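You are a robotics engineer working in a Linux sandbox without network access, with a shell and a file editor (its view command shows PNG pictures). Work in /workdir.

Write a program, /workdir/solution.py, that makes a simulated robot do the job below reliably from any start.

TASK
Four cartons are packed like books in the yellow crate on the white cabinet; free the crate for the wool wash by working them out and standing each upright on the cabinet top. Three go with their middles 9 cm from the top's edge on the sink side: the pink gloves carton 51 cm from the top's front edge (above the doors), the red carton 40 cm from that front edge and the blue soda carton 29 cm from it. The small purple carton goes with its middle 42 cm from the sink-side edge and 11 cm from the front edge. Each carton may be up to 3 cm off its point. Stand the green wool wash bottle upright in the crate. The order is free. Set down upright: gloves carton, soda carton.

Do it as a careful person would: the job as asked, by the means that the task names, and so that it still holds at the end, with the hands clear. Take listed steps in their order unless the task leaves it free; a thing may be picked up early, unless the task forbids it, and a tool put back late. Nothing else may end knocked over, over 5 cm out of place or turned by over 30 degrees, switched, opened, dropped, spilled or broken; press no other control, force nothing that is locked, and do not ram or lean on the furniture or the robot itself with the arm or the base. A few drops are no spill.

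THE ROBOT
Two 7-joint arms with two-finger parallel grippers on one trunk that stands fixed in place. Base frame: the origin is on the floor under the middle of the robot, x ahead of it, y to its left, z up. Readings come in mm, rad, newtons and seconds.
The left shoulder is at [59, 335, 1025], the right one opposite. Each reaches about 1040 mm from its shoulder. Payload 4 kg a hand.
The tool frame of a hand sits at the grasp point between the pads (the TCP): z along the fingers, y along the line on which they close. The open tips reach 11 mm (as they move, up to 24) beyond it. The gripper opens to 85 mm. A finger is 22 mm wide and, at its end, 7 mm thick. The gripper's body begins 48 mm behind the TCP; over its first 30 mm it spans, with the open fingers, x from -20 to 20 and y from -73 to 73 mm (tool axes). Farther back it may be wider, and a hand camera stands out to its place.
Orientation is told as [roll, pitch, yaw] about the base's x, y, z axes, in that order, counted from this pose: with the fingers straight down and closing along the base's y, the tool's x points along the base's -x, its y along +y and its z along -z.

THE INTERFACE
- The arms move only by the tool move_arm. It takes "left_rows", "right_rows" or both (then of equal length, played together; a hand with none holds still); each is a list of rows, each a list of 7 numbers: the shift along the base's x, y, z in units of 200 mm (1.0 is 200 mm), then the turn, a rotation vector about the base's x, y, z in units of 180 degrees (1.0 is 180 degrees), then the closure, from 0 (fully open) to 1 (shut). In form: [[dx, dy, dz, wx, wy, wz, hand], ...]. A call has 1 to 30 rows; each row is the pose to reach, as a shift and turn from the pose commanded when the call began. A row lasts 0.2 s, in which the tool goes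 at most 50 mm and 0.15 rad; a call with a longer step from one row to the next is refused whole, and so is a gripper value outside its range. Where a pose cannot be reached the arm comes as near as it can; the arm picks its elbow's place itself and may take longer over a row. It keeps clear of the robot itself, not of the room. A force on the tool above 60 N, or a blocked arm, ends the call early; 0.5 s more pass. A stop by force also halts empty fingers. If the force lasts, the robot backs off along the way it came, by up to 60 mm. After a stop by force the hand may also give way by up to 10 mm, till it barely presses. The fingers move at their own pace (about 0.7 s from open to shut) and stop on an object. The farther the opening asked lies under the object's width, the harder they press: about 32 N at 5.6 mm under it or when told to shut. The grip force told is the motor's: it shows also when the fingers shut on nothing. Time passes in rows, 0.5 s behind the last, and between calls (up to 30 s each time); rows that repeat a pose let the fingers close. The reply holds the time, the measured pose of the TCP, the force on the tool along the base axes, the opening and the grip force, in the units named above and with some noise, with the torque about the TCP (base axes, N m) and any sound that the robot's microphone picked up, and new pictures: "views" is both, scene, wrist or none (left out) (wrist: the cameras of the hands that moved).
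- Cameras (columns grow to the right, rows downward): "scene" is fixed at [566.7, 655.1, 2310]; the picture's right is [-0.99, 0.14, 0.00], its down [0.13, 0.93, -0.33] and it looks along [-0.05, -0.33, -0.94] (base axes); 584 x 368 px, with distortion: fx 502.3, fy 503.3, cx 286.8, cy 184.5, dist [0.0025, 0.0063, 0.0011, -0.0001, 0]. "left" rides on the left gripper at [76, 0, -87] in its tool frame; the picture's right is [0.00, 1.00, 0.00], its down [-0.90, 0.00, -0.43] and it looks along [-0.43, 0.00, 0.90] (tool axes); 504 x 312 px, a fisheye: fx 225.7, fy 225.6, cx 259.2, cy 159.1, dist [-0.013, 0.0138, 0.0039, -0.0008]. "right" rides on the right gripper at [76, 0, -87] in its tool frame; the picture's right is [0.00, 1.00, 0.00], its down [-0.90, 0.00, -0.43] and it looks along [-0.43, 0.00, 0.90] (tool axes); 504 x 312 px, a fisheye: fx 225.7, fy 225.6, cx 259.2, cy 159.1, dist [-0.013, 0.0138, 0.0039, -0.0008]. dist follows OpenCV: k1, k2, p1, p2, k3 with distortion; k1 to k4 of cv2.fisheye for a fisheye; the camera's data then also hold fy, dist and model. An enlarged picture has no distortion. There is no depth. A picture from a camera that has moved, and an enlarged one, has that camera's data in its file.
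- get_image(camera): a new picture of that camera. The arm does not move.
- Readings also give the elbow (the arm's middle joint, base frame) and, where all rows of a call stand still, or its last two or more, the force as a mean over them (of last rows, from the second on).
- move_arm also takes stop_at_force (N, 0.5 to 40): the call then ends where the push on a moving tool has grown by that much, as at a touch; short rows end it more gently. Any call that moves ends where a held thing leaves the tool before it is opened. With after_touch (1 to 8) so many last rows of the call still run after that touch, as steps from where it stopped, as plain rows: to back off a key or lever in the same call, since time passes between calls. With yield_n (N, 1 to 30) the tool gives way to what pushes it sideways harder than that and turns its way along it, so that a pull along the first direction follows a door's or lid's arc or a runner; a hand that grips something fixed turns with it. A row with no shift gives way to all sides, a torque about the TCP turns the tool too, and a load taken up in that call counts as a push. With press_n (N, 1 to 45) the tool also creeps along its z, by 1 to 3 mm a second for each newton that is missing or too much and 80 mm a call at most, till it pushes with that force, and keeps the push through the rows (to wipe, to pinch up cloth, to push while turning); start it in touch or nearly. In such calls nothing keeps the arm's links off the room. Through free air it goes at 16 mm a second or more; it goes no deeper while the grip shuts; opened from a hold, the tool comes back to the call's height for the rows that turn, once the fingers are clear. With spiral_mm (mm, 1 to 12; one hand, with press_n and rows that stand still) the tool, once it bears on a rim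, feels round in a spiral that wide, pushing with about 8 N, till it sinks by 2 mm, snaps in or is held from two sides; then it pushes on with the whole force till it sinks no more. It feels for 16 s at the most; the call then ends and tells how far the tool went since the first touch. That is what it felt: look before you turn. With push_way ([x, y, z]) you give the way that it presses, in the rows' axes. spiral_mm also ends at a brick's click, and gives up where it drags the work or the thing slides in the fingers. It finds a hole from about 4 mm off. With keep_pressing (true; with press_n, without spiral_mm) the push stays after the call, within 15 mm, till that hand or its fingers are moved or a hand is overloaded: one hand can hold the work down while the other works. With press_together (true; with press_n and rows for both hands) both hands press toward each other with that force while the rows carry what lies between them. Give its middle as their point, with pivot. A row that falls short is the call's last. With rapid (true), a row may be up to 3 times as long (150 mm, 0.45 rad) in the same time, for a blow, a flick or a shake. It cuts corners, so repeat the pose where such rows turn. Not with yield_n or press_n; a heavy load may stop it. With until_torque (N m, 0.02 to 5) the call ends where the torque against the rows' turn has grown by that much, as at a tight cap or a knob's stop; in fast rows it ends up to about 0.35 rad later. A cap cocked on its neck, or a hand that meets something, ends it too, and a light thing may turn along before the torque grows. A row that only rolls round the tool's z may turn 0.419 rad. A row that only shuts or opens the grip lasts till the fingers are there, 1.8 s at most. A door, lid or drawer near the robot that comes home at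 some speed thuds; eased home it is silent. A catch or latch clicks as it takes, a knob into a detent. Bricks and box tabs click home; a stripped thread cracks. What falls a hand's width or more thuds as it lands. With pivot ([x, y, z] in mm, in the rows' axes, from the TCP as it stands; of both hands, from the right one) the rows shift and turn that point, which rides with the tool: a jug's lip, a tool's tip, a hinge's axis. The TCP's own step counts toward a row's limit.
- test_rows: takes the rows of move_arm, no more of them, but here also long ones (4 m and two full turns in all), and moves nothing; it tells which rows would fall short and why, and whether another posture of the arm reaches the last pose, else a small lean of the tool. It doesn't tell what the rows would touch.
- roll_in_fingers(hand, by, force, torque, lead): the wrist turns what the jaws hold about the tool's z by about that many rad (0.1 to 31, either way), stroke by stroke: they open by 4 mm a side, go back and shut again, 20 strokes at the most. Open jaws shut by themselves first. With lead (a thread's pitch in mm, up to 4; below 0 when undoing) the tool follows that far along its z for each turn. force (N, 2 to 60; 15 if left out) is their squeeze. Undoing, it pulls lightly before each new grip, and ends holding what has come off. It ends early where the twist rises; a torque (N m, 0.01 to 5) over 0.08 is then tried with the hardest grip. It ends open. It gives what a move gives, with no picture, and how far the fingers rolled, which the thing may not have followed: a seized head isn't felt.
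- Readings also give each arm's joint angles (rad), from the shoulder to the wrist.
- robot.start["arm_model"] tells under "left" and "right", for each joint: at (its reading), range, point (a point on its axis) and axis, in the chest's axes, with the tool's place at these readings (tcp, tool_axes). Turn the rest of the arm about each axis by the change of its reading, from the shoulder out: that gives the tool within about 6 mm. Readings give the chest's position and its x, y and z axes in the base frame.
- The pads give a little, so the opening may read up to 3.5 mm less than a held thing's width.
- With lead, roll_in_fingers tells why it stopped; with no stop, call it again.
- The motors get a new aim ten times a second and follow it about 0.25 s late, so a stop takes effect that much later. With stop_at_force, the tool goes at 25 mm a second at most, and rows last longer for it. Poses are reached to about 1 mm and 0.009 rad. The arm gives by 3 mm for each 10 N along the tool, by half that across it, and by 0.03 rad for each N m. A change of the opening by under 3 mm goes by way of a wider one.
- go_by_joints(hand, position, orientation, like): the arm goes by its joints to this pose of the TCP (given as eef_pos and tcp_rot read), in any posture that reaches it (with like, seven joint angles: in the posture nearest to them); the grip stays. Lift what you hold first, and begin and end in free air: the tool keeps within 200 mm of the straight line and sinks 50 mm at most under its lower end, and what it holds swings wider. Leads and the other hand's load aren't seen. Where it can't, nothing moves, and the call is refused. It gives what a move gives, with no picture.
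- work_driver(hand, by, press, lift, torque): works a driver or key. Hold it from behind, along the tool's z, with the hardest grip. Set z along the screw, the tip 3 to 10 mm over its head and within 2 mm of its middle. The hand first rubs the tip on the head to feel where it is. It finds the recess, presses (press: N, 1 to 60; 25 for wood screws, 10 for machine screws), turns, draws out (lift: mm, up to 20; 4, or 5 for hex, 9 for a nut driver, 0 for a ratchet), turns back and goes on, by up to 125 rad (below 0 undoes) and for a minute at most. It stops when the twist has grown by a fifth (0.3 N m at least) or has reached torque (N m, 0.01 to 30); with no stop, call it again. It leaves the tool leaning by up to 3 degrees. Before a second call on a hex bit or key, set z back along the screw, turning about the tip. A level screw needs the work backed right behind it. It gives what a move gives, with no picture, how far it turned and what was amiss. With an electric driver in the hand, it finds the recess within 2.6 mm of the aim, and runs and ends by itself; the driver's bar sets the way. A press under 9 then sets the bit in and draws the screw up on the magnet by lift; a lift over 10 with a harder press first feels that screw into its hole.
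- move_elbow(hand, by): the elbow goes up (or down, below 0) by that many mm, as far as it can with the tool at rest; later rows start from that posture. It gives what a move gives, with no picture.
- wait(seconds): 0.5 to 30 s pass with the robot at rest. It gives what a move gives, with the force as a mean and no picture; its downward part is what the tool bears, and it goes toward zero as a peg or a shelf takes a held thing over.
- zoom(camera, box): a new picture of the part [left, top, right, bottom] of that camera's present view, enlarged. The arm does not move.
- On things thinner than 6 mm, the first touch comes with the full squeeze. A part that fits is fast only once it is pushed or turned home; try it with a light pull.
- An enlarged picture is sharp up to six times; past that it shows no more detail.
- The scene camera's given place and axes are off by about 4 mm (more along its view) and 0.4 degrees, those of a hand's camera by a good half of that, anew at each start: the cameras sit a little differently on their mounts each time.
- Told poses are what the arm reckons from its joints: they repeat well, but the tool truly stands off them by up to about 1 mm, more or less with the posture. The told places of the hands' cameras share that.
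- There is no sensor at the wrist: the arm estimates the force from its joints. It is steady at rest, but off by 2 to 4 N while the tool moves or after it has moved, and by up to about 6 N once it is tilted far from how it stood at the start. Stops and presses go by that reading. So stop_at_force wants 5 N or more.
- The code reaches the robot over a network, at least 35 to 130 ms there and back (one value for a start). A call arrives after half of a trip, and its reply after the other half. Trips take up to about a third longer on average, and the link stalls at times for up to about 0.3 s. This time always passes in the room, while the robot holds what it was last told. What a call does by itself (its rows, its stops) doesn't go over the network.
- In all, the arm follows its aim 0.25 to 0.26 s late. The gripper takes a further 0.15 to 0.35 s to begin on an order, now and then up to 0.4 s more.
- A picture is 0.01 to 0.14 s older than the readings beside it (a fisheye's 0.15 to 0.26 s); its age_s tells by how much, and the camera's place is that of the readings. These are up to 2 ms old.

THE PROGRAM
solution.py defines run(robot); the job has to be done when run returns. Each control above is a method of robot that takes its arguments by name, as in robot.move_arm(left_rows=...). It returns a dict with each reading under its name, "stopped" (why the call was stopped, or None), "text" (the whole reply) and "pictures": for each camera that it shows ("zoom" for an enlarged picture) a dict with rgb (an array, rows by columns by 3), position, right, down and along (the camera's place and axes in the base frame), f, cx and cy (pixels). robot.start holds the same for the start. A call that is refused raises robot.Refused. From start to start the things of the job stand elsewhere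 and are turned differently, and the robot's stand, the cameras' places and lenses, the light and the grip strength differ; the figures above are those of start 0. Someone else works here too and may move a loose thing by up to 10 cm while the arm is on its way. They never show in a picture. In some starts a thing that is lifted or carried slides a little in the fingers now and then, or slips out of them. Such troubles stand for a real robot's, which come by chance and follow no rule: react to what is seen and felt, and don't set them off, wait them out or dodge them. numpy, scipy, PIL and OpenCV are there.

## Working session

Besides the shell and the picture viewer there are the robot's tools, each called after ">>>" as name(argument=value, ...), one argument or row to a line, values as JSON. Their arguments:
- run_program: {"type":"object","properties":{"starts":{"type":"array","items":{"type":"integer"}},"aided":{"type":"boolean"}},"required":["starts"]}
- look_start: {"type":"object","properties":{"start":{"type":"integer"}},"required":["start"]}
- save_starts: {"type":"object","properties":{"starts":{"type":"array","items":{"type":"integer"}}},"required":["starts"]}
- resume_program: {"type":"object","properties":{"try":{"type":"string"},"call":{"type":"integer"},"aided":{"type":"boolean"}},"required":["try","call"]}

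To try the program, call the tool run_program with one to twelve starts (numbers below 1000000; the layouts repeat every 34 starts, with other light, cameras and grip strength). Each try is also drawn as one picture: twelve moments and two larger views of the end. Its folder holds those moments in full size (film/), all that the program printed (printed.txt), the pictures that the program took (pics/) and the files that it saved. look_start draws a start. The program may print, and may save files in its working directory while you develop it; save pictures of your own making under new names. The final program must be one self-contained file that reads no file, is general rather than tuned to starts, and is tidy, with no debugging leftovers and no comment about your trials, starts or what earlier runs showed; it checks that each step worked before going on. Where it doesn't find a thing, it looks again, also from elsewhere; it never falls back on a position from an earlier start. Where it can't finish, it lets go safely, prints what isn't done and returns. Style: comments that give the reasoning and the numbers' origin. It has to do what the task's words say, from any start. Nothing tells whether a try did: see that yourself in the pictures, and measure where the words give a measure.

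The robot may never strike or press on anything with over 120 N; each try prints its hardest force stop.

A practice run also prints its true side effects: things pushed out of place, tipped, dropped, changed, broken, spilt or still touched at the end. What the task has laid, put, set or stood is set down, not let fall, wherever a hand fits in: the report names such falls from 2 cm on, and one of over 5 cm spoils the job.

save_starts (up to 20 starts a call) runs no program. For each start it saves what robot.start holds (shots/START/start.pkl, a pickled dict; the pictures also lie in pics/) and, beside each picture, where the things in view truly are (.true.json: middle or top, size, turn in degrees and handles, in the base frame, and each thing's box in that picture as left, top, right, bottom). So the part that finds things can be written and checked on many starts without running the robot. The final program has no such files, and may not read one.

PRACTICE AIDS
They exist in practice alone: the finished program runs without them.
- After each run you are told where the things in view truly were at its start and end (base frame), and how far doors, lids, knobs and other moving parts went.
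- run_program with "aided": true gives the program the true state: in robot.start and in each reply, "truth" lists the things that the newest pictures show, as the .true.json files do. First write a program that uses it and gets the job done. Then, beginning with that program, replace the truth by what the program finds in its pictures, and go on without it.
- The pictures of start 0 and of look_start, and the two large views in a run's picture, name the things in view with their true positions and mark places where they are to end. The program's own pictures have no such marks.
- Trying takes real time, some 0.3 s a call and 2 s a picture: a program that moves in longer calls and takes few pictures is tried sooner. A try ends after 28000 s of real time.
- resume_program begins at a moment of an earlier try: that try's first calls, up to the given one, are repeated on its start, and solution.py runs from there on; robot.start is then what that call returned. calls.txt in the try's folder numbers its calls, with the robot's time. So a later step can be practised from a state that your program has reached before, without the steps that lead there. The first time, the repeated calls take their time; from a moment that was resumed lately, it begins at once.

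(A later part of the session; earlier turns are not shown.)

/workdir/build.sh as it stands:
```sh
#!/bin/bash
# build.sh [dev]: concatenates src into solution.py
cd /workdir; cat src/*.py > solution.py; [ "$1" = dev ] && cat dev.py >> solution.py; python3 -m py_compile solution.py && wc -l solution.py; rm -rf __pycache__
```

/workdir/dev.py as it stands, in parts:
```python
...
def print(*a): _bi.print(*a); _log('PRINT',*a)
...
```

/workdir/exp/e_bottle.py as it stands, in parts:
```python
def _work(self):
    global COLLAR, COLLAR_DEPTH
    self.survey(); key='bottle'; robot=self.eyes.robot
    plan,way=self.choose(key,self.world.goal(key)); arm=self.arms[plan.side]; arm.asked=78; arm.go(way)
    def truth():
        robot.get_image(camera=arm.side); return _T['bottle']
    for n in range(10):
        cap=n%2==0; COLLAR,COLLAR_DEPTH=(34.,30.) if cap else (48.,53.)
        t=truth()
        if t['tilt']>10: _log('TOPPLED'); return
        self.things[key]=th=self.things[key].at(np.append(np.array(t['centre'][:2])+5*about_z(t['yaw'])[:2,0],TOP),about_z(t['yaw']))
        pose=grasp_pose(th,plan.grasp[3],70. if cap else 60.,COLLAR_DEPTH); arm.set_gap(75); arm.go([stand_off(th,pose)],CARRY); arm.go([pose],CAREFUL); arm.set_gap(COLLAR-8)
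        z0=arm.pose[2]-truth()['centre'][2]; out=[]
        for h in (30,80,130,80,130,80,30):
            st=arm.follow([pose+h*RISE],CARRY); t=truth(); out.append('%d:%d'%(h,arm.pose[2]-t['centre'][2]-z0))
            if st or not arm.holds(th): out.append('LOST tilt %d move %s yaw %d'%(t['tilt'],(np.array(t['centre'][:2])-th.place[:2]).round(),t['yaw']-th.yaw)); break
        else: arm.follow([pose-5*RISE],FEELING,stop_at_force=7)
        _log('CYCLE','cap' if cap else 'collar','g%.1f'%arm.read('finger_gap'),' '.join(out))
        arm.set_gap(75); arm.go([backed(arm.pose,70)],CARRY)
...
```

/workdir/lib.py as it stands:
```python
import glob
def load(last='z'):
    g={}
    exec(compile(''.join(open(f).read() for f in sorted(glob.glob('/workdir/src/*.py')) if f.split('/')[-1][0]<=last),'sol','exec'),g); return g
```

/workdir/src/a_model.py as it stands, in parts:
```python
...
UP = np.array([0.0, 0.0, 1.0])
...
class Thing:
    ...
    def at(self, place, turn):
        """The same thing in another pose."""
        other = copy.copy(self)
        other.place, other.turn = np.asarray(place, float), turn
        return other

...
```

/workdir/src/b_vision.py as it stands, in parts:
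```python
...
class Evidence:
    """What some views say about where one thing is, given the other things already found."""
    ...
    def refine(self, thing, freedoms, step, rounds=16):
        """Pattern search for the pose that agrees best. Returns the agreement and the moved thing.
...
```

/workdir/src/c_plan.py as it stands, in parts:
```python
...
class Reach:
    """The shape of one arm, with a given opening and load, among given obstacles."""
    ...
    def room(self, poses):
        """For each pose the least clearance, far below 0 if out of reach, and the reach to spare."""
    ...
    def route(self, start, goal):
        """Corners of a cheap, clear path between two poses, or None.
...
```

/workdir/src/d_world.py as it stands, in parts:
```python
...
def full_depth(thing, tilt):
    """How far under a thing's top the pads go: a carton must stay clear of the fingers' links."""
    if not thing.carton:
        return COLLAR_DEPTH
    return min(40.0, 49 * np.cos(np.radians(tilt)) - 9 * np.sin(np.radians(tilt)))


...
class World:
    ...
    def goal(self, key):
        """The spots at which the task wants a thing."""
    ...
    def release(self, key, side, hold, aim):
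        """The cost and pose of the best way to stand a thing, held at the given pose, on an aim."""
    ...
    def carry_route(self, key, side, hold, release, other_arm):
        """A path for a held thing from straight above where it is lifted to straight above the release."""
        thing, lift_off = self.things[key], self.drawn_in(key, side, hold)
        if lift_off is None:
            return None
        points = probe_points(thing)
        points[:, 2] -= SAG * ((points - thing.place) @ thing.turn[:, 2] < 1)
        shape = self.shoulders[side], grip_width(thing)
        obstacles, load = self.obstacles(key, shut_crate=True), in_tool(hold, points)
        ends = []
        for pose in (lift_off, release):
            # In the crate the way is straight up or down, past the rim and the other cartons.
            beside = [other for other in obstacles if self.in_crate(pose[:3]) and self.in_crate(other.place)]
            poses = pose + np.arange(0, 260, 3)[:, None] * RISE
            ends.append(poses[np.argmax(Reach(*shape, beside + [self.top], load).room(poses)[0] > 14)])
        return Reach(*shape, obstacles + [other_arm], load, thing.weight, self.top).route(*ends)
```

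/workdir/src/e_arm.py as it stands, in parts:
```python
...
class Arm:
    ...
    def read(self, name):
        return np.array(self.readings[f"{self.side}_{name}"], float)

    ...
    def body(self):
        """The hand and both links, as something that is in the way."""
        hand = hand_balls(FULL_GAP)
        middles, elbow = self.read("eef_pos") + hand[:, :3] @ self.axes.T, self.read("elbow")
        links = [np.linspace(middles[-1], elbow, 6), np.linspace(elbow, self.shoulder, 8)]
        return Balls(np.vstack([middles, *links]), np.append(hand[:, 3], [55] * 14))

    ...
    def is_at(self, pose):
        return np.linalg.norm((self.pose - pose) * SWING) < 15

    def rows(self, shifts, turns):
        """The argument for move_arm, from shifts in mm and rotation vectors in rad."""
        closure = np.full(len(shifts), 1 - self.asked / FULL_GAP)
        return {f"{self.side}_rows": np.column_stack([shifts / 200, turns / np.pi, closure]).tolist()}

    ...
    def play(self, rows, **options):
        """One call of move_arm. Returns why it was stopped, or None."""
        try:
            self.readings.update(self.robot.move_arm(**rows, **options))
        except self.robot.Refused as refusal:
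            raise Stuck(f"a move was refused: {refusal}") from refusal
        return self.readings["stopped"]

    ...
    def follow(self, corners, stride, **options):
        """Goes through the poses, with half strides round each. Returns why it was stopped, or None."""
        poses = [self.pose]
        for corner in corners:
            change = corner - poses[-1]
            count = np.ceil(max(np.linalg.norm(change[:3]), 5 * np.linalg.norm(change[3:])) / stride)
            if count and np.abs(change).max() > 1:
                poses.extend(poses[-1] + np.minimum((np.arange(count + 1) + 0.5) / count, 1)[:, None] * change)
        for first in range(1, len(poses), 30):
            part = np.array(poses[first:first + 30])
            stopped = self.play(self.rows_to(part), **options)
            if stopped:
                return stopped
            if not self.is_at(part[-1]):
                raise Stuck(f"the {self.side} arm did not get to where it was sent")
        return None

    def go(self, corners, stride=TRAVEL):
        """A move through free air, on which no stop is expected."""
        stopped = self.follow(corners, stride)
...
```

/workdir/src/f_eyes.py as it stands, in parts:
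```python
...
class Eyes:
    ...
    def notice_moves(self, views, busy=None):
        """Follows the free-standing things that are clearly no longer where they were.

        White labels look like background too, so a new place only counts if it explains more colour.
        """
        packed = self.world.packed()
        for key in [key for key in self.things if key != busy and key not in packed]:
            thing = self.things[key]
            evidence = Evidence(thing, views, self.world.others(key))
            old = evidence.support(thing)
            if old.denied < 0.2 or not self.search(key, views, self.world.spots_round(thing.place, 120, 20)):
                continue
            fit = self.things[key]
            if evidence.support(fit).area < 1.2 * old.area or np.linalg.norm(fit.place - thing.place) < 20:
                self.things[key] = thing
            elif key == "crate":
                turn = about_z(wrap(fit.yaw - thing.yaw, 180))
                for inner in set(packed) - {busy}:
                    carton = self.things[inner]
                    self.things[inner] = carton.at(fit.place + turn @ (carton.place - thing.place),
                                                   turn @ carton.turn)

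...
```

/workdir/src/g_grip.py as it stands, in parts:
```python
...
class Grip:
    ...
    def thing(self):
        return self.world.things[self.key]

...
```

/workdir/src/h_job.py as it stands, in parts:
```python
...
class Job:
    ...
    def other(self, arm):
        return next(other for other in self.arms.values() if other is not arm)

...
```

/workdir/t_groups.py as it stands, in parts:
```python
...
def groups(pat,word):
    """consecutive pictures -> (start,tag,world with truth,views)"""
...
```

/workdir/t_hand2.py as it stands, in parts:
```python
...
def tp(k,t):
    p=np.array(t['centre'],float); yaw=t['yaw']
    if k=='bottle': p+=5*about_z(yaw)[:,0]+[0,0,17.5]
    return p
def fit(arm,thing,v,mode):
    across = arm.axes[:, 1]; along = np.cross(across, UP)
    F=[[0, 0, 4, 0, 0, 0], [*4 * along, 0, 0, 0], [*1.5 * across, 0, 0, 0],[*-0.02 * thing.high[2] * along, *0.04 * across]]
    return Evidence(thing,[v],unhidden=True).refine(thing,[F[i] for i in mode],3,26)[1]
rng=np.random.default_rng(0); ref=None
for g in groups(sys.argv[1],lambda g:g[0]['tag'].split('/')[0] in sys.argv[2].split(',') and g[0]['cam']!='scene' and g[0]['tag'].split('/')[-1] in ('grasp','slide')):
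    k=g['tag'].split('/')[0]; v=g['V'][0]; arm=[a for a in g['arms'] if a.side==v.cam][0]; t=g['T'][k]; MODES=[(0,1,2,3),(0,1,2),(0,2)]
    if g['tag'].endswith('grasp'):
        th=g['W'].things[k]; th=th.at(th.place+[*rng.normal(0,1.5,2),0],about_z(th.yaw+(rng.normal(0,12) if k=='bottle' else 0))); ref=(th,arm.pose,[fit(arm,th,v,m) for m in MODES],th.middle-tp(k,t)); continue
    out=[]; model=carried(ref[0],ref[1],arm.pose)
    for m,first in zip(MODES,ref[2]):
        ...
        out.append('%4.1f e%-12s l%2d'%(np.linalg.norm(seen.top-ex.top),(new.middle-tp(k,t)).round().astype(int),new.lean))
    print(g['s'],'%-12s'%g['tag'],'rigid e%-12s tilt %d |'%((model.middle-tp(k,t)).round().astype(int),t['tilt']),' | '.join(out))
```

>>> run_program(
  starts=[43,70,93,96],
  aided=true,
)

```text
start 43: the program ran to its end; ended at 37 s after 17 calls; force stops 0; side effects: none; picture: runs/013_start43/film.png
truly, at the start (base frame, mm): gloves box middle [440.0, -36.0, 964.0], turned 0.0 degrees; white cabinet top top [620.0, 150.0, 870.0], turned -90.0 degrees; colour catcher box middle [440.0, 8.0, 949.0], turned 0.0 degrees; washing soda box middle [440.0, 60.0, 959.0], turned 0.0 degrees; moth sachet box middle [440.0, -80.0, 944.0], turned 0.0 degrees; wool wash bottle middle [754.0, -38.0, 993.0], turned 5.0 degrees; ammonia bottle cap middle [632.0, 110.0, 1179.0], turned -49.0 degrees; ammonia bottle middle [632.0, 110.0, 1028.0], turned -49.0 degrees; can crate middle [440.0, -25.0, 915.0], turned -90.0 degrees; bleach jug cap middle [707.0, 209.0, 1227.0], turned -35.0 degrees; bleach jug middle [708.0, 208.0, 1053.0], turned -35.0 degrees; wool wash bottle cap middle [759.0, -38.0, 1128.0], turned 5.0 degrees
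truly, at the end (base frame, mm): gloves box middle [440.0, -36.0, 964.0], turned 0.0 degrees; white cabinet top top [620.0, 150.0, 870.0], turned -90.0 degrees; colour catcher box middle [440.0, 8.0, 949.0], turned 0.0 degrees; washing soda box middle [440.0, 60.0, 959.0], turned 0.0 degrees; moth sachet box middle [440.0, -80.0, 944.0], turned 0.0 degrees; wool wash bottle middle [754.0, -38.0, 993.0], turned 5.0 degrees; can crate middle [440.0, -25.0, 915.0], turned -90.0 degrees; ammonia bottle cap middle [632.0, 110.0, 1179.0], turned -49.0 degrees; ammonia bottle middle [632.0, 110.0, 1028.0], turned -49.0 degrees; wool wash bottle cap middle [759.0, -38.0, 1128.0], turned 5.0 degrees; bleach jug cap middle [707.0, 209.0, 1227.0], turned -35.0 degrees; bleach jug middle [708.0, 208.0, 1053.0], turned -35.0 degrees
Stopped: no clear way to move the wool wash bottle.
Not done: pink gloves carton, blue soda carton, red carton, purple carton, wool wash bottle.

start 70: the program ran to its end; ended at 33 s after 17 calls; force stops 0; side effects: none; picture: runs/013_start70/film.png
truly, at the start (base frame, mm): gloves box middle [440.0, -12.0, 964.0], turned 0.0 degrees; white cabinet top top [620.0, 150.0, 870.0], turned -90.0 degrees; colour catcher box middle [440.0, 32.0, 949.0], turned 0.0 degrees; washing soda box middle [440.0, 84.0, 959.0], turned 0.0 degrees; moth sachet box middle [440.0, -56.0, 944.0], turned 0.0 degrees; wool wash bottle middle [797.0, 51.0, 993.0], turned 75.0 degrees; ammonia bottle cap middle [632.0, 134.0, 1179.0], turned -49.0 degrees; ammonia bottle middle [632.0, 134.0, 1028.0], turned -49.0 degrees; can crate middle [440.0, -1.0, 915.0], turned -90.0 degrees; bleach jug middle [708.0, 232.0, 1053.0], turned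 -35.0 degrees; bleach jug cap middle [707.0, 233.0, 1227.0], turned -35.0 degrees; wool wash bottle cap middle [798.0, 56.0, 1128.0], turned 75.0 degrees
truly, at the end (base frame, mm): gloves box middle [440.0, -12.0, 964.0], turned 0.0 degrees; colour catcher box middle [440.0, 32.0, 949.0], turned 0.0 degrees; washing soda box middle [440.0, 84.0, 959.0], turned 0.0 degrees; moth sachet box middle [440.0, -56.0, 944.0], turned 0.0 degrees; wool wash bottle middle [797.0, 51.0, 993.0], turned 75.0 degrees; can crate middle [440.0, -1.0, 915.0], turned -90.0 degrees; ammonia bottle cap middle [632.0, 134.0, 1179.0], turned -49.0 degrees; ammonia bottle middle [632.0, 134.0, 1028.0], turned -49.0 degrees; bleach jug cap middle [707.0, 233.0, 1227.0], turned -35.0 degrees; wool wash bottle cap middle [798.0, 56.0, 1128.0], turned 75.0 degrees; bleach jug middle [708.0, 232.0, 1053.0], turned -35.0 degrees
Stopped: no clear way to move the wool wash bottle.
Not done: pink gloves carton, blue soda carton, red carton, purple carton, wool wash bottle.

start 93: the program ran to its end; ended at 34 s after 17 calls; force stops 0; side effects: none; picture: runs/013_start93/film.png
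truly, at the start (base frame, mm): gloves box middle [440.0, -32.0, 964.0], turned 0.0 degrees; white cabinet top top [620.0, 150.0, 870.0], turned -90.0 degrees; colour catcher box middle [440.0, 12.0, 949.0], turned 0.0 degrees; washing soda box middle [440.0, 64.0, 959.0], turned 0.0 degrees; moth sachet box middle [440.0, -76.0, 944.0], turned 0.0 degrees; wool wash bottle middle [771.0, -33.0, 993.0], turned 145.0 degrees; ammonia bottle cap middle [632.0, 114.0, 1179.0], turned -49.0 degrees; ammonia bottle middle [632.0, 114.0, 1028.0], turned -49.0 degrees; can crate middle [440.0, -21.0, 915.0], turned -90.0 degrees; bleach jug middle [708.0, 212.0, 1053.0], turned -35.0 degrees; bleach jug cap middle [707.0, 213.0, 1227.0], turned -35.0 degrees; wool wash bottle cap middle [768.0, -30.0, 1128.0], turned 145.0 degrees
truly, at the end (base frame, mm): gloves box middle [440.0, -32.0, 964.0], turned 0.0 degrees; white cabinet top top [620.0, 150.0, 870.0], turned -90.0 degrees; colour catcher box middle [440.0, 12.0, 949.0], turned 0.0 degrees; washing soda box middle [440.0, 64.0, 959.0], turned 0.0 degrees; moth sachet box middle [440.0, -76.0, 944.0], turned 0.0 degrees; wool wash bottle middle [771.0, -33.0, 993.0], turned 145.0 degrees; can crate middle [440.0, -21.0, 915.0], turned -90.0 degrees; ammonia bottle cap middle [632.0, 114.0, 1179.0], turned -49.0 degrees; ammonia bottle middle [632.0, 114.0, 1028.0], turned -49.0 degrees; wool wash bottle cap middle [768.0, -30.0, 1128.0], turned 145.0 degrees; bleach jug cap middle [707.0, 213.0, 1227.0], turned -35.0 degrees; bleach jug middle [708.0, 212.0, 1053.0], turned -35.0 degrees
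Stopped: no clear way to move the wool wash bottle.
Not done: pink gloves carton, blue soda carton, red carton, purple carton, wool wash bottle.

start 96: the program ran to its end; ended at 35 s after 17 calls; force stops 0; side effects: none; picture: runs/013_start96/film.png
truly, at the start (base frame, mm): gloves box middle [440.0, -5.0, 964.0], turned 0.0 degrees; white cabinet top top [620.0, 150.0, 870.0], turned -90.0 degrees; colour catcher box middle [440.0, 39.0, 949.0], turned 0.0 degrees; washing soda box middle [440.0, 91.0, 959.0], turned 0.0 degrees; moth sachet box middle [440.0, -49.0, 944.0], turned 0.0 degrees; wool wash bottle middle [696.0, -33.0, 993.0], turned -6.0 degrees; ammonia bottle cap middle [632.0, 141.0, 1179.0], turned -49.0 degrees; can crate middle [440.0, 6.0, 915.0], turned -90.0 degrees; ammonia bottle middle [632.0, 141.0, 1028.0], turned -49.0 degrees; bleach jug cap middle [707.0, 240.0, 1227.0], turned -35.0 degrees; wool wash bottle cap middle [701.0, -34.0, 1128.0], turned -6.0 degrees; bleach jug middle [708.0, 239.0, 1053.0], turned -35.0 degrees
truly, at the end (base frame, mm): gloves box middle [440.0, -5.0, 964.0], turned 0.0 degrees; colour catcher box middle [440.0, 39.0, 949.0], turned 0.0 degrees; washing soda box middle [440.0, 91.0, 959.0], turned 0.0 degrees; moth sachet box middle [440.0, -49.0, 944.0], turned 0.0 degrees; wool wash bottle middle [696.0, -33.0, 993.0], turned -6.0 degrees; can crate middle [440.0, 6.0, 915.0], turned -90.0 degrees; ammonia bottle cap middle [632.0, 141.0, 1179.0], turned -49.0 degrees; wool wash bottle cap middle [701.0, -34.0, 1128.0], turned -6.0 degrees; ammonia bottle middle [632.0, 141.0, 1028.0], turned -49.0 degrees; bleach jug cap middle [707.0, 240.0, 1227.0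], turned -35.0 degrees; bleach jug middle [708.0, 239.0, 1053.0], turned -35.0 degrees
Stopped: no clear way to move the wool wash bottle.
Not done: pink gloves carton, blue soda carton, red carton, purple carton, wool wash bottle.
```

```bash
cd /workdir && for d in runs/013*; do echo $d; grep "CYCLE\|TOPPLED\|Error\|PRINT" $d/log.txt | cut -c7-140; done
```

```text
runs/013_start43
PRINT Stopped: no clear way to move the wool wash bottle.
PRINT Not done: pink gloves carton, blue soda carton, red carton, purple carton, wool wash bottle.
runs/013_start70
PRINT Stopped: no clear way to move the wool wash bottle.
PRINT Not done: pink gloves carton, blue soda carton, red carton, purple carton, wool wash bottle.
runs/013_start93
PRINT Stopped: no clear way to move the wool wash bottle.
PRINT Not done: pink gloves carton, blue soda carton, red carton, purple carton, wool wash bottle.
runs/013_start96
PRINT Stopped: no clear way to move the wool wash bottle.
PRINT Not done: pink gloves carton, blue soda carton, red carton, purple carton, wool wash bottle.
```

```bash
cd /workdir && sed -i 's/self.choose(key,self.world.goal(key))/self.choose(key,Aim(self.things[key].place[None],np.zeros(1),None))/' exp/e_bottle.py && ./build.sh dev && cat exp/e_bottle.py >> solution.py
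```

```text
1572 solution.py
```

>>> run_program(
  starts=[43,70,93,96],
  aided=true,
)

```text
start 43: the program ran to its end; ended at 293 s after 238 calls; force stops 0; side effects: none; picture: runs/014_start43/film.png
truly, at the start (base frame, mm): gloves box middle [440.0, -36.0, 964.0], turned 0.0 degrees; white cabinet top top [620.0, 150.0, 870.0], turned -90.0 degrees; colour catcher box middle [440.0, 8.0, 949.0], turned 0.0 degrees; washing soda box middle [440.0, 60.0, 959.0], turned 0.0 degrees; moth sachet box middle [440.0, -80.0, 944.0], turned 0.0 degrees; wool wash bottle middle [754.0, -38.0, 993.0], turned 5.0 degrees; ammonia bottle cap middle [632.0, 110.0, 1179.0], turned -49.0 degrees; ammonia bottle middle [632.0, 110.0, 1028.0], turned -49.0 degrees; can crate middle [440.0, -25.0, 915.0], turned -90.0 degrees; bleach jug cap middle [707.0, 209.0, 1227.0], turned -35.0 degrees; bleach jug middle [708.0, 208.0, 1053.0], turned -35.0 degrees; wool wash bottle cap middle [759.0, -38.0, 1128.0], turned 5.0 degrees
truly, at the end (base frame, mm): gloves box middle [440.0, -36.0, 964.0], turned 0.0 degrees; white cabinet top top [620.0, 150.0, 870.0], turned -90.0 degrees; colour catcher box middle [440.0, 8.0, 949.0], turned 0.0 degrees; washing soda box middle [440.0, 60.0, 959.0], turned 0.0 degrees; moth sachet box middle [440.0, -80.0, 944.0], turned 0.0 degrees; wool wash bottle middle [767.0, -24.0, 993.0], turned -4.0 degrees; wool wash bottle cap middle [771.0, -24.0, 1128.0], turned -4.0 degrees; ammonia bottle cap middle [632.0, 110.0, 1179.0], turned -49.0 degrees; ammonia bottle middle [632.0, 110.0, 1028.0], turned -49.0 degrees; bleach jug cap middle [707.0, 209.0, 1227.0], turned -35.0 degrees; bleach jug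 middle [708.0, 208.0, 1053.0], turned -35.0 degrees; striped rag middle [852.0, -16.0, 1455.0], its own corners [[849.0, 100.0, 1468.0], [853.0, -118.0, 1475.0], [861.0, -127.0, 1446.0], [884.0, 88.0, 1446.0]], 24% lying open; can crate middle [440.0, -25.0, 915.0], turned -90.0 degrees; washer wall switch middle [935.0, 261.0, 1108.0], turned to 7.0 degrees (shut -7.0, open 7.0); gas cock middle [896.0, -384.0, 1294.0], turned to -0.0 degrees (shut 90.0, open 0.0); hot tap middle [859.0, -445.0, 1020.0], turned to 0.0 degrees (shut 0.0, open 120.0)
truly, parts that move: gas cock turns from 90 (shut) to 0 (open) degrees: -0 at the start, -0 to -0 on the way, -0 at the end; washer wall switch turns from -7 (shut) to 7 (open) degrees: 7 at the start, 7 to 7 on the way, 7 at the end; hot tap turns from 0 (shut) to 120 (open) degrees: 0 at the start, 0 to 0 on the way, 0 at the end
Not done: pink gloves carton, blue soda carton, red carton, purple carton, wool wash bottle.

start 70: the program ran to its end; ended at 242 s after 218 calls; force stops 0; side effects: wool wash tipped; wool wash was dropped, not set down; picture: runs/014_start70/film.png
truly, at the start (base frame, mm): gloves box middle [440.0, -12.0, 964.0], turned 0.0 degrees; white cabinet top top [620.0, 150.0, 870.0], turned -90.0 degrees; colour catcher box middle [440.0, 32.0, 949.0], turned 0.0 degrees; washing soda box middle [440.0, 84.0, 959.0], turned 0.0 degrees; moth sachet box middle [440.0, -56.0, 944.0], turned 0.0 degrees; wool wash bottle middle [797.0, 51.0, 993.0], turned 75.0 degrees; ammonia bottle cap middle [632.0, 134.0, 1179.0], turned -49.0 degrees; ammonia bottle middle [632.0, 134.0, 1028.0], turned -49.0 degrees; can crate middle [440.0, -1.0, 915.0], turned -90.0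 degrees; bleach jug middle [708.0, 232.0, 1053.0], turned -35.0 degrees; bleach jug cap middle [707.0, 233.0, 1227.0], turned -35.0 degrees; wool wash bottle cap middle [798.0, 56.0, 1128.0], turned 75.0 degrees
truly, at the end (base frame, mm): gloves box middle [439.0, -12.0, 964.0], turned 0.0 degrees; white cabinet top top [620.0, 150.0, 870.0], turned -90.0 degrees; colour catcher box middle [439.0, 32.0, 949.0], turned 0.0 degrees; washing soda box middle [439.0, 84.0, 959.0], turned 0.0 degrees; moth sachet box middle [439.0, -56.0, 944.0], turned 0.0 degrees; wool wash bottle middle [690.0, -7.0, 904.0], turned 137.0 degrees; ammonia bottle cap middle [629.0, 134.0, 1179.0], turned -52.0 degrees; bleach jug cap middle [707.0, 233.0, 1227.0], turned -35.0 degrees; striped rag middle [852.0, -16.0, 1455.0], its own corners [[849.0, 100.0, 1468.0], [853.0, -118.0, 1475.0], [861.0, -127.0, 1446.0], [884.0, 88.0, 1446.0]], 24% lying open; ammonia bottle middle [629.0, 134.0, 1028.0], turned -52.0 degrees; bleach jug middle [708.0, 232.0, 1053.0], turned -35.0 degrees; washer wall switch middle [935.0, 261.0, 1108.0], turned to 7.0 degrees (shut -7.0, open 7.0); wool wash bottle cap middle [594.0, -102.0, 902.0], turned 137.0 degrees; gas cock middle [896.0, -384.0, 1294.0], turned to -0.0 degrees (shut 90.0, open 0.0)
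truly, parts that move: washer wall switch turns from -7 (shut) to 7 (open) degrees: 7 at the start, 7 to 7 on the way, 7 at the end; gas cock turns from 90 (shut) to 0 (open) degrees: -0 at the start, -0 to -0 on the way, -0 at the end
Not done: pink gloves carton, blue soda carton, red carton, purple carton, wool wash bottle.

start 93: the program ran to its end; ended at 220 s after 192 calls; force stops 0; side effects: wool wash tipped; picture: runs/014_start93/film.png
truly, at the start (base frame, mm): gloves box middle [440.0, -32.0, 964.0], turned 0.0 degrees; white cabinet top top [620.0, 150.0, 870.0], turned -90.0 degrees; colour catcher box middle [440.0, 12.0, 949.0], turned 0.0 degrees; washing soda box middle [440.0, 64.0, 959.0], turned 0.0 degrees; moth sachet box middle [440.0, -76.0, 944.0], turned 0.0 degrees; wool wash bottle middle [771.0, -33.0, 993.0], turned 145.0 degrees; ammonia bottle cap middle [632.0, 114.0, 1179.0], turned -49.0 degrees; ammonia bottle middle [632.0, 114.0, 1028.0], turned -49.0 degrees; can crate middle [440.0, -21.0, 915.0], turned -90.0 degrees; bleach jug middle [708.0, 212.0, 1053.0], turned -35.0 degrees; bleach jug cap middle [707.0, 213.0, 1227.0], turned -35.0 degrees; wool wash bottle cap middle [768.0, -30.0, 1128.0], turned 145.0 degrees
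truly, at the end (base frame, mm): gloves box middle [440.0, -32.0, 964.0], turned 0.0 degrees; white cabinet top top [620.0, 150.0, 870.0], turned -90.0 degrees; colour catcher box middle [440.0, 12.0, 949.0], turned 0.0 degrees; washing soda box middle [440.0, 64.0, 959.0], turned 0.0 degrees; moth sachet box middle [440.0, -76.0, 944.0], turned 0.0 degrees; wool wash bottle middle [767.0, 40.0, 960.0], turned -142.0 degrees; ammonia bottle cap middle [627.0, 111.0, 1180.0], turned -49.0 degrees; striped rag middle [852.0, -16.0, 1455.0], its own corners [[849.0, 100.0, 1468.0], [853.0, -118.0, 1475.0], [861.0, -127.0, 1446.0], [884.0, 88.0, 1446.0]], 24% lying open; bleach jug cap middle [707.0, 213.0, 1227.0], turned -35.0 degrees; wool wash bottle cap middle [692.0, 128.0, 1029.0], turned -142.0 degrees; ammonia bottle middle [629.0, 112.0, 1029.0], turned -49.0 degrees; bleach jug middle [708.0, 213.0, 1053.0], turned -35.0 degrees; gas cock middle [896.0, -384.0, 1294.0], turned to -0.0 degrees (shut 90.0, open 0.0); washer wall switch middle [935.0, 261.0, 1108.0], turned to 7.0 degrees (shut -7.0, open 7.0); can crate middle [440.0, -21.0, 915.0], turned -90.0 degrees
truly, parts that move: gas cock turns from 90 (shut) to 0 (open) degrees: -0 at the start, -0 to -0 on the way, -0 at the end; washer wall switch turns from -7 (shut) to 7 (open) degrees: 7 at the start, 7 to 7 on the way, 7 at the end; hot tap turns from 0 (shut) to 120 (open) degrees: 0 at the start, 0 to 0 on the way, 0 at the end
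Not done: pink gloves carton, blue soda carton, red carton, purple carton, wool wash bottle.

start 96: the program ran to its end; ended at 248 s after 214 calls; force stops 0; side effects: none; picture: runs/014_start96/film.png
truly, at the start (base frame, mm): gloves box middle [440.0, -5.0, 964.0], turned 0.0 degrees; white cabinet top top [620.0, 150.0, 870.0], turned -90.0 degrees; colour catcher box middle [440.0, 39.0, 949.0], turned 0.0 degrees; washing soda box middle [440.0, 91.0, 959.0], turned 0.0 degrees; moth sachet box middle [440.0, -49.0, 944.0], turned 0.0 degrees; wool wash bottle middle [696.0, -33.0, 993.0], turned -6.0 degrees; ammonia bottle cap middle [632.0, 141.0, 1179.0], turned -49.0 degrees; can crate middle [440.0, 6.0, 915.0], turned -90.0 degrees; ammonia bottle middle [632.0, 141.0, 1028.0], turned -49.0 degrees; bleach jug cap middle [707.0, 240.0, 1227.0], turned -35.0 degrees; wool wash bottle cap middle [701.0, -34.0, 1128.0], turned -6.0 degrees; bleach jug middle [708.0, 239.0, 1053.0], turned -35.0 degrees
truly, at the end (base frame, mm): gloves box middle [440.0, -5.0, 964.0], turned 0.0 degrees; colour catcher box middle [440.0, 39.0, 949.0], turned 0.0 degrees; washing soda box middle [440.0, 91.0, 959.0], turned 0.0 degrees; moth sachet box middle [440.0, -49.0, 944.0], turned 0.0 degrees; wool wash bottle middle [703.0, -29.0, 993.0], turned -1.0 degrees; wool wash bottle cap middle [707.0, -29.0, 1128.0], turned -1.0 degrees; ammonia bottle cap middle [632.0, 141.0, 1179.0], turned -49.0 degrees; ammonia bottle middle [632.0, 141.0, 1028.0], turned -49.0 degrees; bleach jug cap middle [707.0, 240.0, 1227.0], turned -35.0 degrees; can crate middle [440.0, 6.0, 915.0], turned -90.0 degrees; bleach jug middle [708.0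, 239.0, 1053.0], turned -35.0 degrees; striped rag middle [852.0, -16.0, 1455.0], its own corners [[849.0, 100.0, 1468.0], [853.0, -118.0, 1475.0], [861.0, -127.0, 1446.0], [884.0, 88.0, 1446.0]], 24% lying open; gas cock middle [896.0, -384.0, 1294.0], turned to -0.0 degrees (shut 90.0, open 0.0); washer wall switch middle [935.0, 261.0, 1108.0], turned to 7.0 degrees (shut -7.0, open 7.0)
truly, parts that move: gas cock turns from 90 (shut) to 0 (open) degrees: -0 at the start, -0 to -0 on the way, -0 at the end; washer wall switch turns from -7 (shut) to 7 (open) degrees: 7 at the start, 7 to 7 on the way, 7 at the end; hot tap turns from 0 (shut) to 120 (open) degrees: 0 at the start, 0 to 0 on the way, 0 at the end
Not done: pink gloves carton, blue soda carton, red carton, purple carton, wool wash bottle.
```

```bash
cd /workdir && for d in runs/014*; do echo $d; grep "CYCLE\|TOPPLED\|Error" $d/log.txt | cut -c7-140; done
```

```text
runs/014_start43
CYCLE cap g35.2 30:0 80:0 130:0 80:0 130:0 80:0 30:0
CYCLE collar g48.3 30:0 80:0 130:0 80:0 130:0 80:0 30:0
CYCLE cap g34.7 30:0 80:0 130:0 80:0 130:0 80:0 30:0
CYCLE collar g48.0 30:0 80:-1 130:0 80:0 130:0 80:0 30:0
CYCLE cap g34.7 30:0 80:0 130:0 80:0 130:0 80:0 30:0
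CYCLE collar g47.7 30:0 80:0 130:0 80:0 130:0 80:0 30:0
CYCLE cap g26.4 30:29 LOST tilt 6 move [  7. -11.] yaw 0
CYCLE collar g48.3 30:0 80:0 130:0 80:0 130:0 80:-1 30:0
CYCLE cap g34.7 30:0 80:0 130:0 80:0 130:0 80:0 30:0
CYCLE collar g48.0 30:0 80:0 130:0 80:0 130:0 80:0 30:0
runs/014_start70
CYCLE cap g34.8 30:0 80:0 130:0 80:0 130:0 80:0 30:0
CYCLE collar g48.3 30:0 80:0 130:0 80:0 130:0 80:0 30:0
CYCLE cap g34.8 30:0 80:0 130:0 80:0 130:0 80:0 30:1
CYCLE collar g48.3 30:0 80:0 130:0 80:0 130:0 80:0 30:0
CYCLE cap g34.8 30:0 80:0 130:0 80:0 130:0 80:0 30:0
CYCLE collar g48.3 30:0 80:0 130:0 80:0 130:0 80:0 30:0
CYCLE cap g34.8 30:0 80:0 130:0 80:0 130:0 80:0 30:0
CYCLE collar g48.3 30:0 80:0 130:0 80:0 130:0 80:-1 30:0
CYCLE cap g26.1 30:0 80:171 LOST tilt 91 move [-114.  -61.] yaw 63
TOPPLED
runs/014_start93
CYCLE cap g35.3 30:0 80:0 130:0 80:0 130:0 80:0 30:0
CYCLE collar g48.5 30:0 80:0 130:0 80:0 130:0 80:0 30:0
CYCLE cap g35.3 30:0 80:0 130:0 80:0 130:0 80:0 30:0
CYCLE collar g47.9 30:0 80:0 130:0 80:0 130:0 80:0 30:0
CYCLE cap g25.7 30:30 LOST tilt 0 move [12. -7.] yaw 1
CYCLE collar g47.5 30:0 80:0 130:0 80:0 130:0 80:0 30:0
CYCLE cap g25.7 30:29 LOST tilt 0 move [7. 2.] yaw 8
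CYCLE collar g48.8 30:0 80:0 130:0 80:0 130:0 80:0 30:0
CYCLE cap g25.7 30:0 80:78 LOST tilt 17 move [32. 24.] yaw -4
TOPPLED
runs/014_start96
CYCLE cap g34.7 30:1 80:0 130:0 80:0 130:0 80:0 30:0
CYCLE collar g40.0 30:0 80:81 LOST tilt 0 move [-6. -0.] yaw 5
CYCLE cap g34.7 30:0 80:0 130:0 80:0 130:0 80:0 30:0
CYCLE collar g47.7 30:0 80:0 130:0 80:0 130:0 80:0 30:0
CYCLE cap g26.4 30:31 LOST tilt 0 move [-8. -1.] yaw -1
CYCLE collar g47.7 30:0 80:0 130:0 80:0 130:0 80:0 30:0
CYCLE cap g28.8 30:31 LOST tilt 0 move [-4.  0.] yaw 0
CYCLE collar g47.7 30:0 80:0 130:0 80:0 130:0 80:0 30:0
CYCLE cap g34.7 30:0 80:0 130:0 80:0 130:0 80:0 30:0
CYCLE collar g47.7 30:0 80:0 130:1 80:0 130:0 80:0 30:0
```

```bash
cd /workdir
cat > t_route.py <<'E'
from t_groups import *
np.set_printoptions(precision=0,suppress=True,linewidth=200)
for pat,rel in(('012_start96',None),('012_start70',None),('012_start93',None),('012_start63',None)):
    g=next(groups(pat,lambda g:g[0]['tag']=='bottle/grasp')); W=g['W']; arm=[a for a in g['arms'] if a.side==g['V'][0].cam][0]; other=[a for a in g['arms'] if a is not arm][0]
    c,rel=W.release('bottle',arm.side,arm.pose,W.goal('bottle')); r=W.carry_route('bottle',arm.side,arm.pose,rel,other.body())
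    print(pat,arm.pose,' '.join(map(str,r-arm.pose)))
E
OMP_NUM_THREADS=1 python3 t_route.py; grep -h "CYCLE\|LOST\|left the" runs/014_start96/log.txt | grep -v CYCLE | sed 's/ q \[[^]]*\]//' | cut -c1-150;  grep -h "left the" runs/014_start{43,70,93}/log.txt | sed 's/ q \[[^]]*\]//' | cut -c1-150
```

```text
012_start96 [ 692.  -35. 1119.   26.   60.] [ 0.  0. 30.  0.  0.] [-100.    5.  134.    3.    0.] [-235.   35.  142.    9.    0.] [-260.   37.  121.   16.    0.]
012_start70 [ 791.   54. 1119.   28.   60.] [ 0.  0. 30.  0.  0.] [-7. -7. 49.  0.  0.] [-124.  -42.   70.  -10.    0.] [-201.  -70.  137.   -6.    0.] [-347.  -58.  135.   14.    0.] [-356.  -60.  121.   14.    0.]
012_start93 [ 760.  -30. 1119.   24.   60.] [ 0.  0. 30.  0.  0.] [-22.  13.  53.  -1.   0.] [-152.   -1.  132.   16.    0.] [-275.    7.  137.   24.    0.] [-316.    5.  132.   19.    0.] [-327.    6.  121.   16.    0.]
012_start63 [ 838.    5. 1119.   24.   60.] [ 0.  0. 30.  0.  0.] [-25.  10.  48.   1.   0.] [-125.    1.   72.    1.    0.] [-167.  -39.  103.    4.    0.] [-272.  -28.  129.    8.    0.] [-385.  -45.  140.   13.    0.] [-406.  -53.  121.   14.    0.]
 76.9 #53  r 4 [ 698  -35 1199] 26/60 F [0 1 1] g 40.0 0.0  (right hand): the held thing left the tool; the comma 
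210.6 #166  r 3 [ 764  -28 1174] 24/70 F [-2  0 -3] g 26.4 0.0  (right hand): the held thing left the tool; the comma 
238.0 #214  r 4 [ 797   50 1222] 28/70 F [-2  0  0] g 26.1 0.1  (right hand): the held thing left the tool; the comma thud
144.9 #120  r 3 [ 759  -27 1169] 23/70 F [-2  3  3] g 25.7 0.0  (right hand): the held thing left the tool; the comma 
179.6 #153  r 3 [ 767  -32 1169] 23/70 F [-4  3  2] g 25.7 0.1  (right hand): the held thing left the tool; the comma 
```

```bash
cd /workdir && python3 - <<'E'
import pickle
L=pickle.load(open('runs/012_start43/log.pkl','rb'))
for i in (32,36,37,38,39,40):
    tag,r=L[i]; print(i+1,tag,r['stopped'],r['right_eef_pos'],r['right_wrist_force'],r['right_torque'],r['right_elbow'],[l for l in r['text'].split('\n') if not l.startswith(('left_','right_','clock','chest','truth'))][:3],[(t['centre'],t['tilt']) for t in r.get('truth') or [] if t['name']=='gloves box'])
E
grep -h set_down runs/012*/log.txt | grep "#" | sed 's/ q \[[^]]*\]//; s/  */ /g' | grep -v "force on" | cut -c1-120
```

```text
33 pink None [821.5, -156.9, 1076.5] [0.2, -0.1, -3.1] [0.17, -0.13, 0.26] [329.0, -286.9, 1345.9] ["right joints allow a turn about the tool's z of: [3.491, -3.491]"] [([825.0, -158.0, 990.0], 1)]
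37 pink/set_down None [821.4, -157.3, 1046.4] [-2.5, -2.2, 3.1] [0.22, 0.01, 0.4] [332.0, -286.8, 1343.0] ["right joints allow a turn about the tool's z of: [3.491, -3.491]"] [([826.0, -157.0, 960.0], 1)]
38 pink/set_down None [822.2, -157.5, 1045.8] [-3.3, -2.0, 10.3] [0.03, -0.28, 0.34] [328.9, -285.8, 1345.1] ["right joints allow a turn about the tool's z of: [3.665, -3.665]"] [([826.0, -158.0, 960.0], 0)]
39 pink/let_go None [822.1, -157.8, 1045.9] [-0.5, -0.8, -3.1] [0.17, -0.14, 0.26] [328.0, -286.9, 1345.9] ["right joints allow a turn about the tool's z of: [3.491, -3.491]"] [([826.0, -158.0, 960.0], 0)]
40 pink/let_go None [821.7, -156.1, 1084.6] [-1.6, 0.0, -3.1] [0.11, -0.23, 0.05] [328.0, -285.0, 1345.9] ["right joints allow a turn about the tool's z of: [3.491, -3.491]"] [([826.0, -158.0, 960.0], 0)]
41 blue/approach/choose/make_ready None [499.8, -40.4, 1299.9] [1.4, 0.0, -2.4] [0.25, 0.05, 0.07] [69.0, -331.9, 1446.0] ["right joints allow a turn about the tool's z of: [2.793, -3.316]"] [([826.0, -158.0, 960.0], 0)]
 72.3 #37 pink/set_down r 11 [ 821 -157 1046] 13/40 F [-2 -2 3] g 39.2 14.4 
 73.8 #38 pink/set_down r 4 [ 822 -158 1046] 13/41 F [-3 -2 10] g 39.2 14.3 
277.3 #165 bottle/set_down r 5 [ 434 -28 1148] 40/60 F [ -1 0 -13] g 48.3 29.8 
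248.2 #161 bottle/set_down r 5 [ 435 -30 1150] 39/60 F [ 1 5 -7] g 48.3 26.9 
216.3 #141 bottle/set_down r 5 [ 432 -44 1148] 38/60 F [ -1 1 -11] g 48.0 27.7 
274.7 #174 bottle/set_down r 5 [ 432 -4 1152] 42/60 F [-1 0 -8] g 48.0 35.4 
253.2 #160 bottle/set_down l 5 [ 431 -14 1146] -43/60 F [-2 2 -9] g 48.8 29.8 
```

```bash
cd /workdir && python3 - <<'E'
def sub(f,a,b):
    s=open(f).read(); assert s.count(a)==1,(f,a,s.count(a)); open(f,'w').write(s.replace(a,b))
sub('src/e_arm.py','''            if stopped:
                return stopped
            if not self.is_at(part[-1]):
''','''            if stopped:
                return stopped
            lag = part[-1:, :3] - self.read("eef_pos")
            if "stop_at_force" in options and np.linalg.norm(lag) > 5:
                # The stretched arm is so soft that it can be held up before the force has grown enough.
                return self.play(self.rows(-lag, 0 * lag)) or "the tool was held up"
            if not self.is_at(part[-1]):
''')
sub('src/f_eyes.py',"area < 1.2 * old.area or np.linalg.norm(fit.place - thing.place) < 20","area < 1.25 * old.area or np.linalg.norm(fit.place - thing.place) < 25")
sub('src/d_world.py','''        ends = []
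        for pose in (lift_off, release):
''','''        arm, ends = Reach(*shape, obstacles + [other_arm], load, thing.weight, self.top), []
        for pose in (lift_off, release):
''')
sub('src/d_world.py','''            ends.append(poses[np.argmax(Reach(*shape, beside + [self.top], load).room(poses)[0] > 14)])
        return Reach(*shape, obstacles + [other_arm], load, thing.weight, self.top).route(*ends)
''','''            lowest = np.argmax(Reach(*shape, beside + [self.top], load).room(poses)[0] > 14)
            # Where there is room it stays straight until a thing that dropped would be out of the
            # fingers, or their sideways move would tip it over.
            poses = poses[lowest:max(lowest, int(full_depth(thing, hold[4]) + 20) // 3) + 1]
            clear = np.minimum.accumulate(arm.room(poses)[0])
            ends.append(poses[clear >= min(clear[0], 16) - 1][-1])
        return arm.route(*ends)
''')
s=open('t_hand2.py').read()
s=s.replace("return Evidence(thing,[v],unhidden=True).refine(thing,[F[i] for i in mode],3,26)[1]","""E=Evidence(thing,[v],unhidden=True); F=F[:3:2] if not thing.carton else F
    return max((E.refine(thing.at(thing.place-d*UP,thing.turn),F,3,26) for d in mode),key=lambda f:f[0])[1]""").replace("MODES=[(0,1,2,3),(0,1,2),(0,2)]","MODES=[(0,),(0,15,30)]").replace("    out=[]; model","    if ref is None: continue\n    out=[]; model").replace("print(g['s'],","if not (abs(new.middle-tp(k,t)).max()>5 or new.lean>3 or abs(model.middle-tp(k,t)).max()>7): continue\n    print(g['s'],")
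open('t_hand2.py','w').write(s)
E
export OMP_NUM_THREADS=1; (python3 t_hand2.py '012*' pink,blue,red,purple > v/a.txt & python3 t_hand2.py '011*' pink,blue,red,purple > v/b.txt; wait); cat v/a.txt v/b.txt
```

```text
43 pink         rigid e[1 0 0]      tilt 1 |  1.0 e[ 5  1 -1]   l 2 |  1.0 e[ 6  2 -1]   l 3
43 purple/lift/slide rigid e[-1 -2 12]   tilt 1 | 10.6 e[-3 -2  1]   l 2 | 10.6 e[-3 -2  1]   l 2
47 pink/lift/slide rigid e[-3  0 26]   tilt 1 | 26.6 e[ 1  0 -1]   l 2 | 26.7 e[ 0  0 -1]   l 1
47 pink/put_anywhere/set_down/slide rigid e[-2 -1 25]   tilt 0 | 25.9 e[ 1 -1  0]   l 2 | 25.9 e[ 1 -1  0]   l 2
70 pink         rigid e[-2 -1 12]   tilt 2 |  6.0 e[ 1 -3  8]   l 3 | 12.2 e[ 3 -1  0]   l 2
93 pink         rigid e[1 1 3]      tilt 1 |  4.3 e[ 6  2 -1]   l 3 |  3.9 e[6 2 0]      l 3
11 purple       rigid e[-1  0  0]   tilt 0 |  1.2 e[-3 -2  1]   l 2 |  1.5 e[-4 -2  2]   l 3
16 pink/lift/slide rigid e[1 1 1]      tilt 0 |  1.8 e[ 4  0 -1]   l 2 |  4.7 e[ 5  0 -4]   l 1
16 pink         rigid e[1 1 0]      tilt 0 |  3.8 e[ 7  2 -3]   l 3 |  4.5 e[ 8  3 -4]   l 4
16 red          rigid e[-1 -1  9]   tilt 2 | 10.3 e[-2 -1 -1]   l 0 | 10.4 e[-2  0 -1]   l 1
21 blue/lift/slide rigid e[ 1  2 -1]   tilt 0 |  3.7 e[ 8  3 -4]   l 4 |  3.9 e[ 8  3 -4]   l 5
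21 blue         rigid e[-1  2  0]   tilt 0 |  1.2 e[-4 -3  1]   l 3 |  5.4 e[ 3 11 -4]   l 8
32 pink         rigid e[ 0 -1  0]   tilt 0 |  3.3 e[ 4 -2 -3]   l 1 |  3.3 e[ 6 -3 -3]   l 3
32 blue/loosen/set_down/slide rigid e[3 4 9]      tilt 0 |  8.8 e[3 3 0]      l 0 |  8.9 e[3 3 0]      l 0
32 red/lift/slide rigid e[-3 -1 29]   tilt 0 | 28.3 e[-4  0  1]   l 3 | 28.2 e[-4  0  1]   l 3
32 purple/lift/slide rigid e[-1  1  0]   tilt 0 |  1.5 e[-5  1  2]   l 2 |  1.5 e[-5  1  2]   l 2
32 purple       rigid e[-3  1 -1]   tilt 0 |  1.6 e[-6 -1  1]   l 3 |  1.7 e[-6 -1  1]   l 2
```

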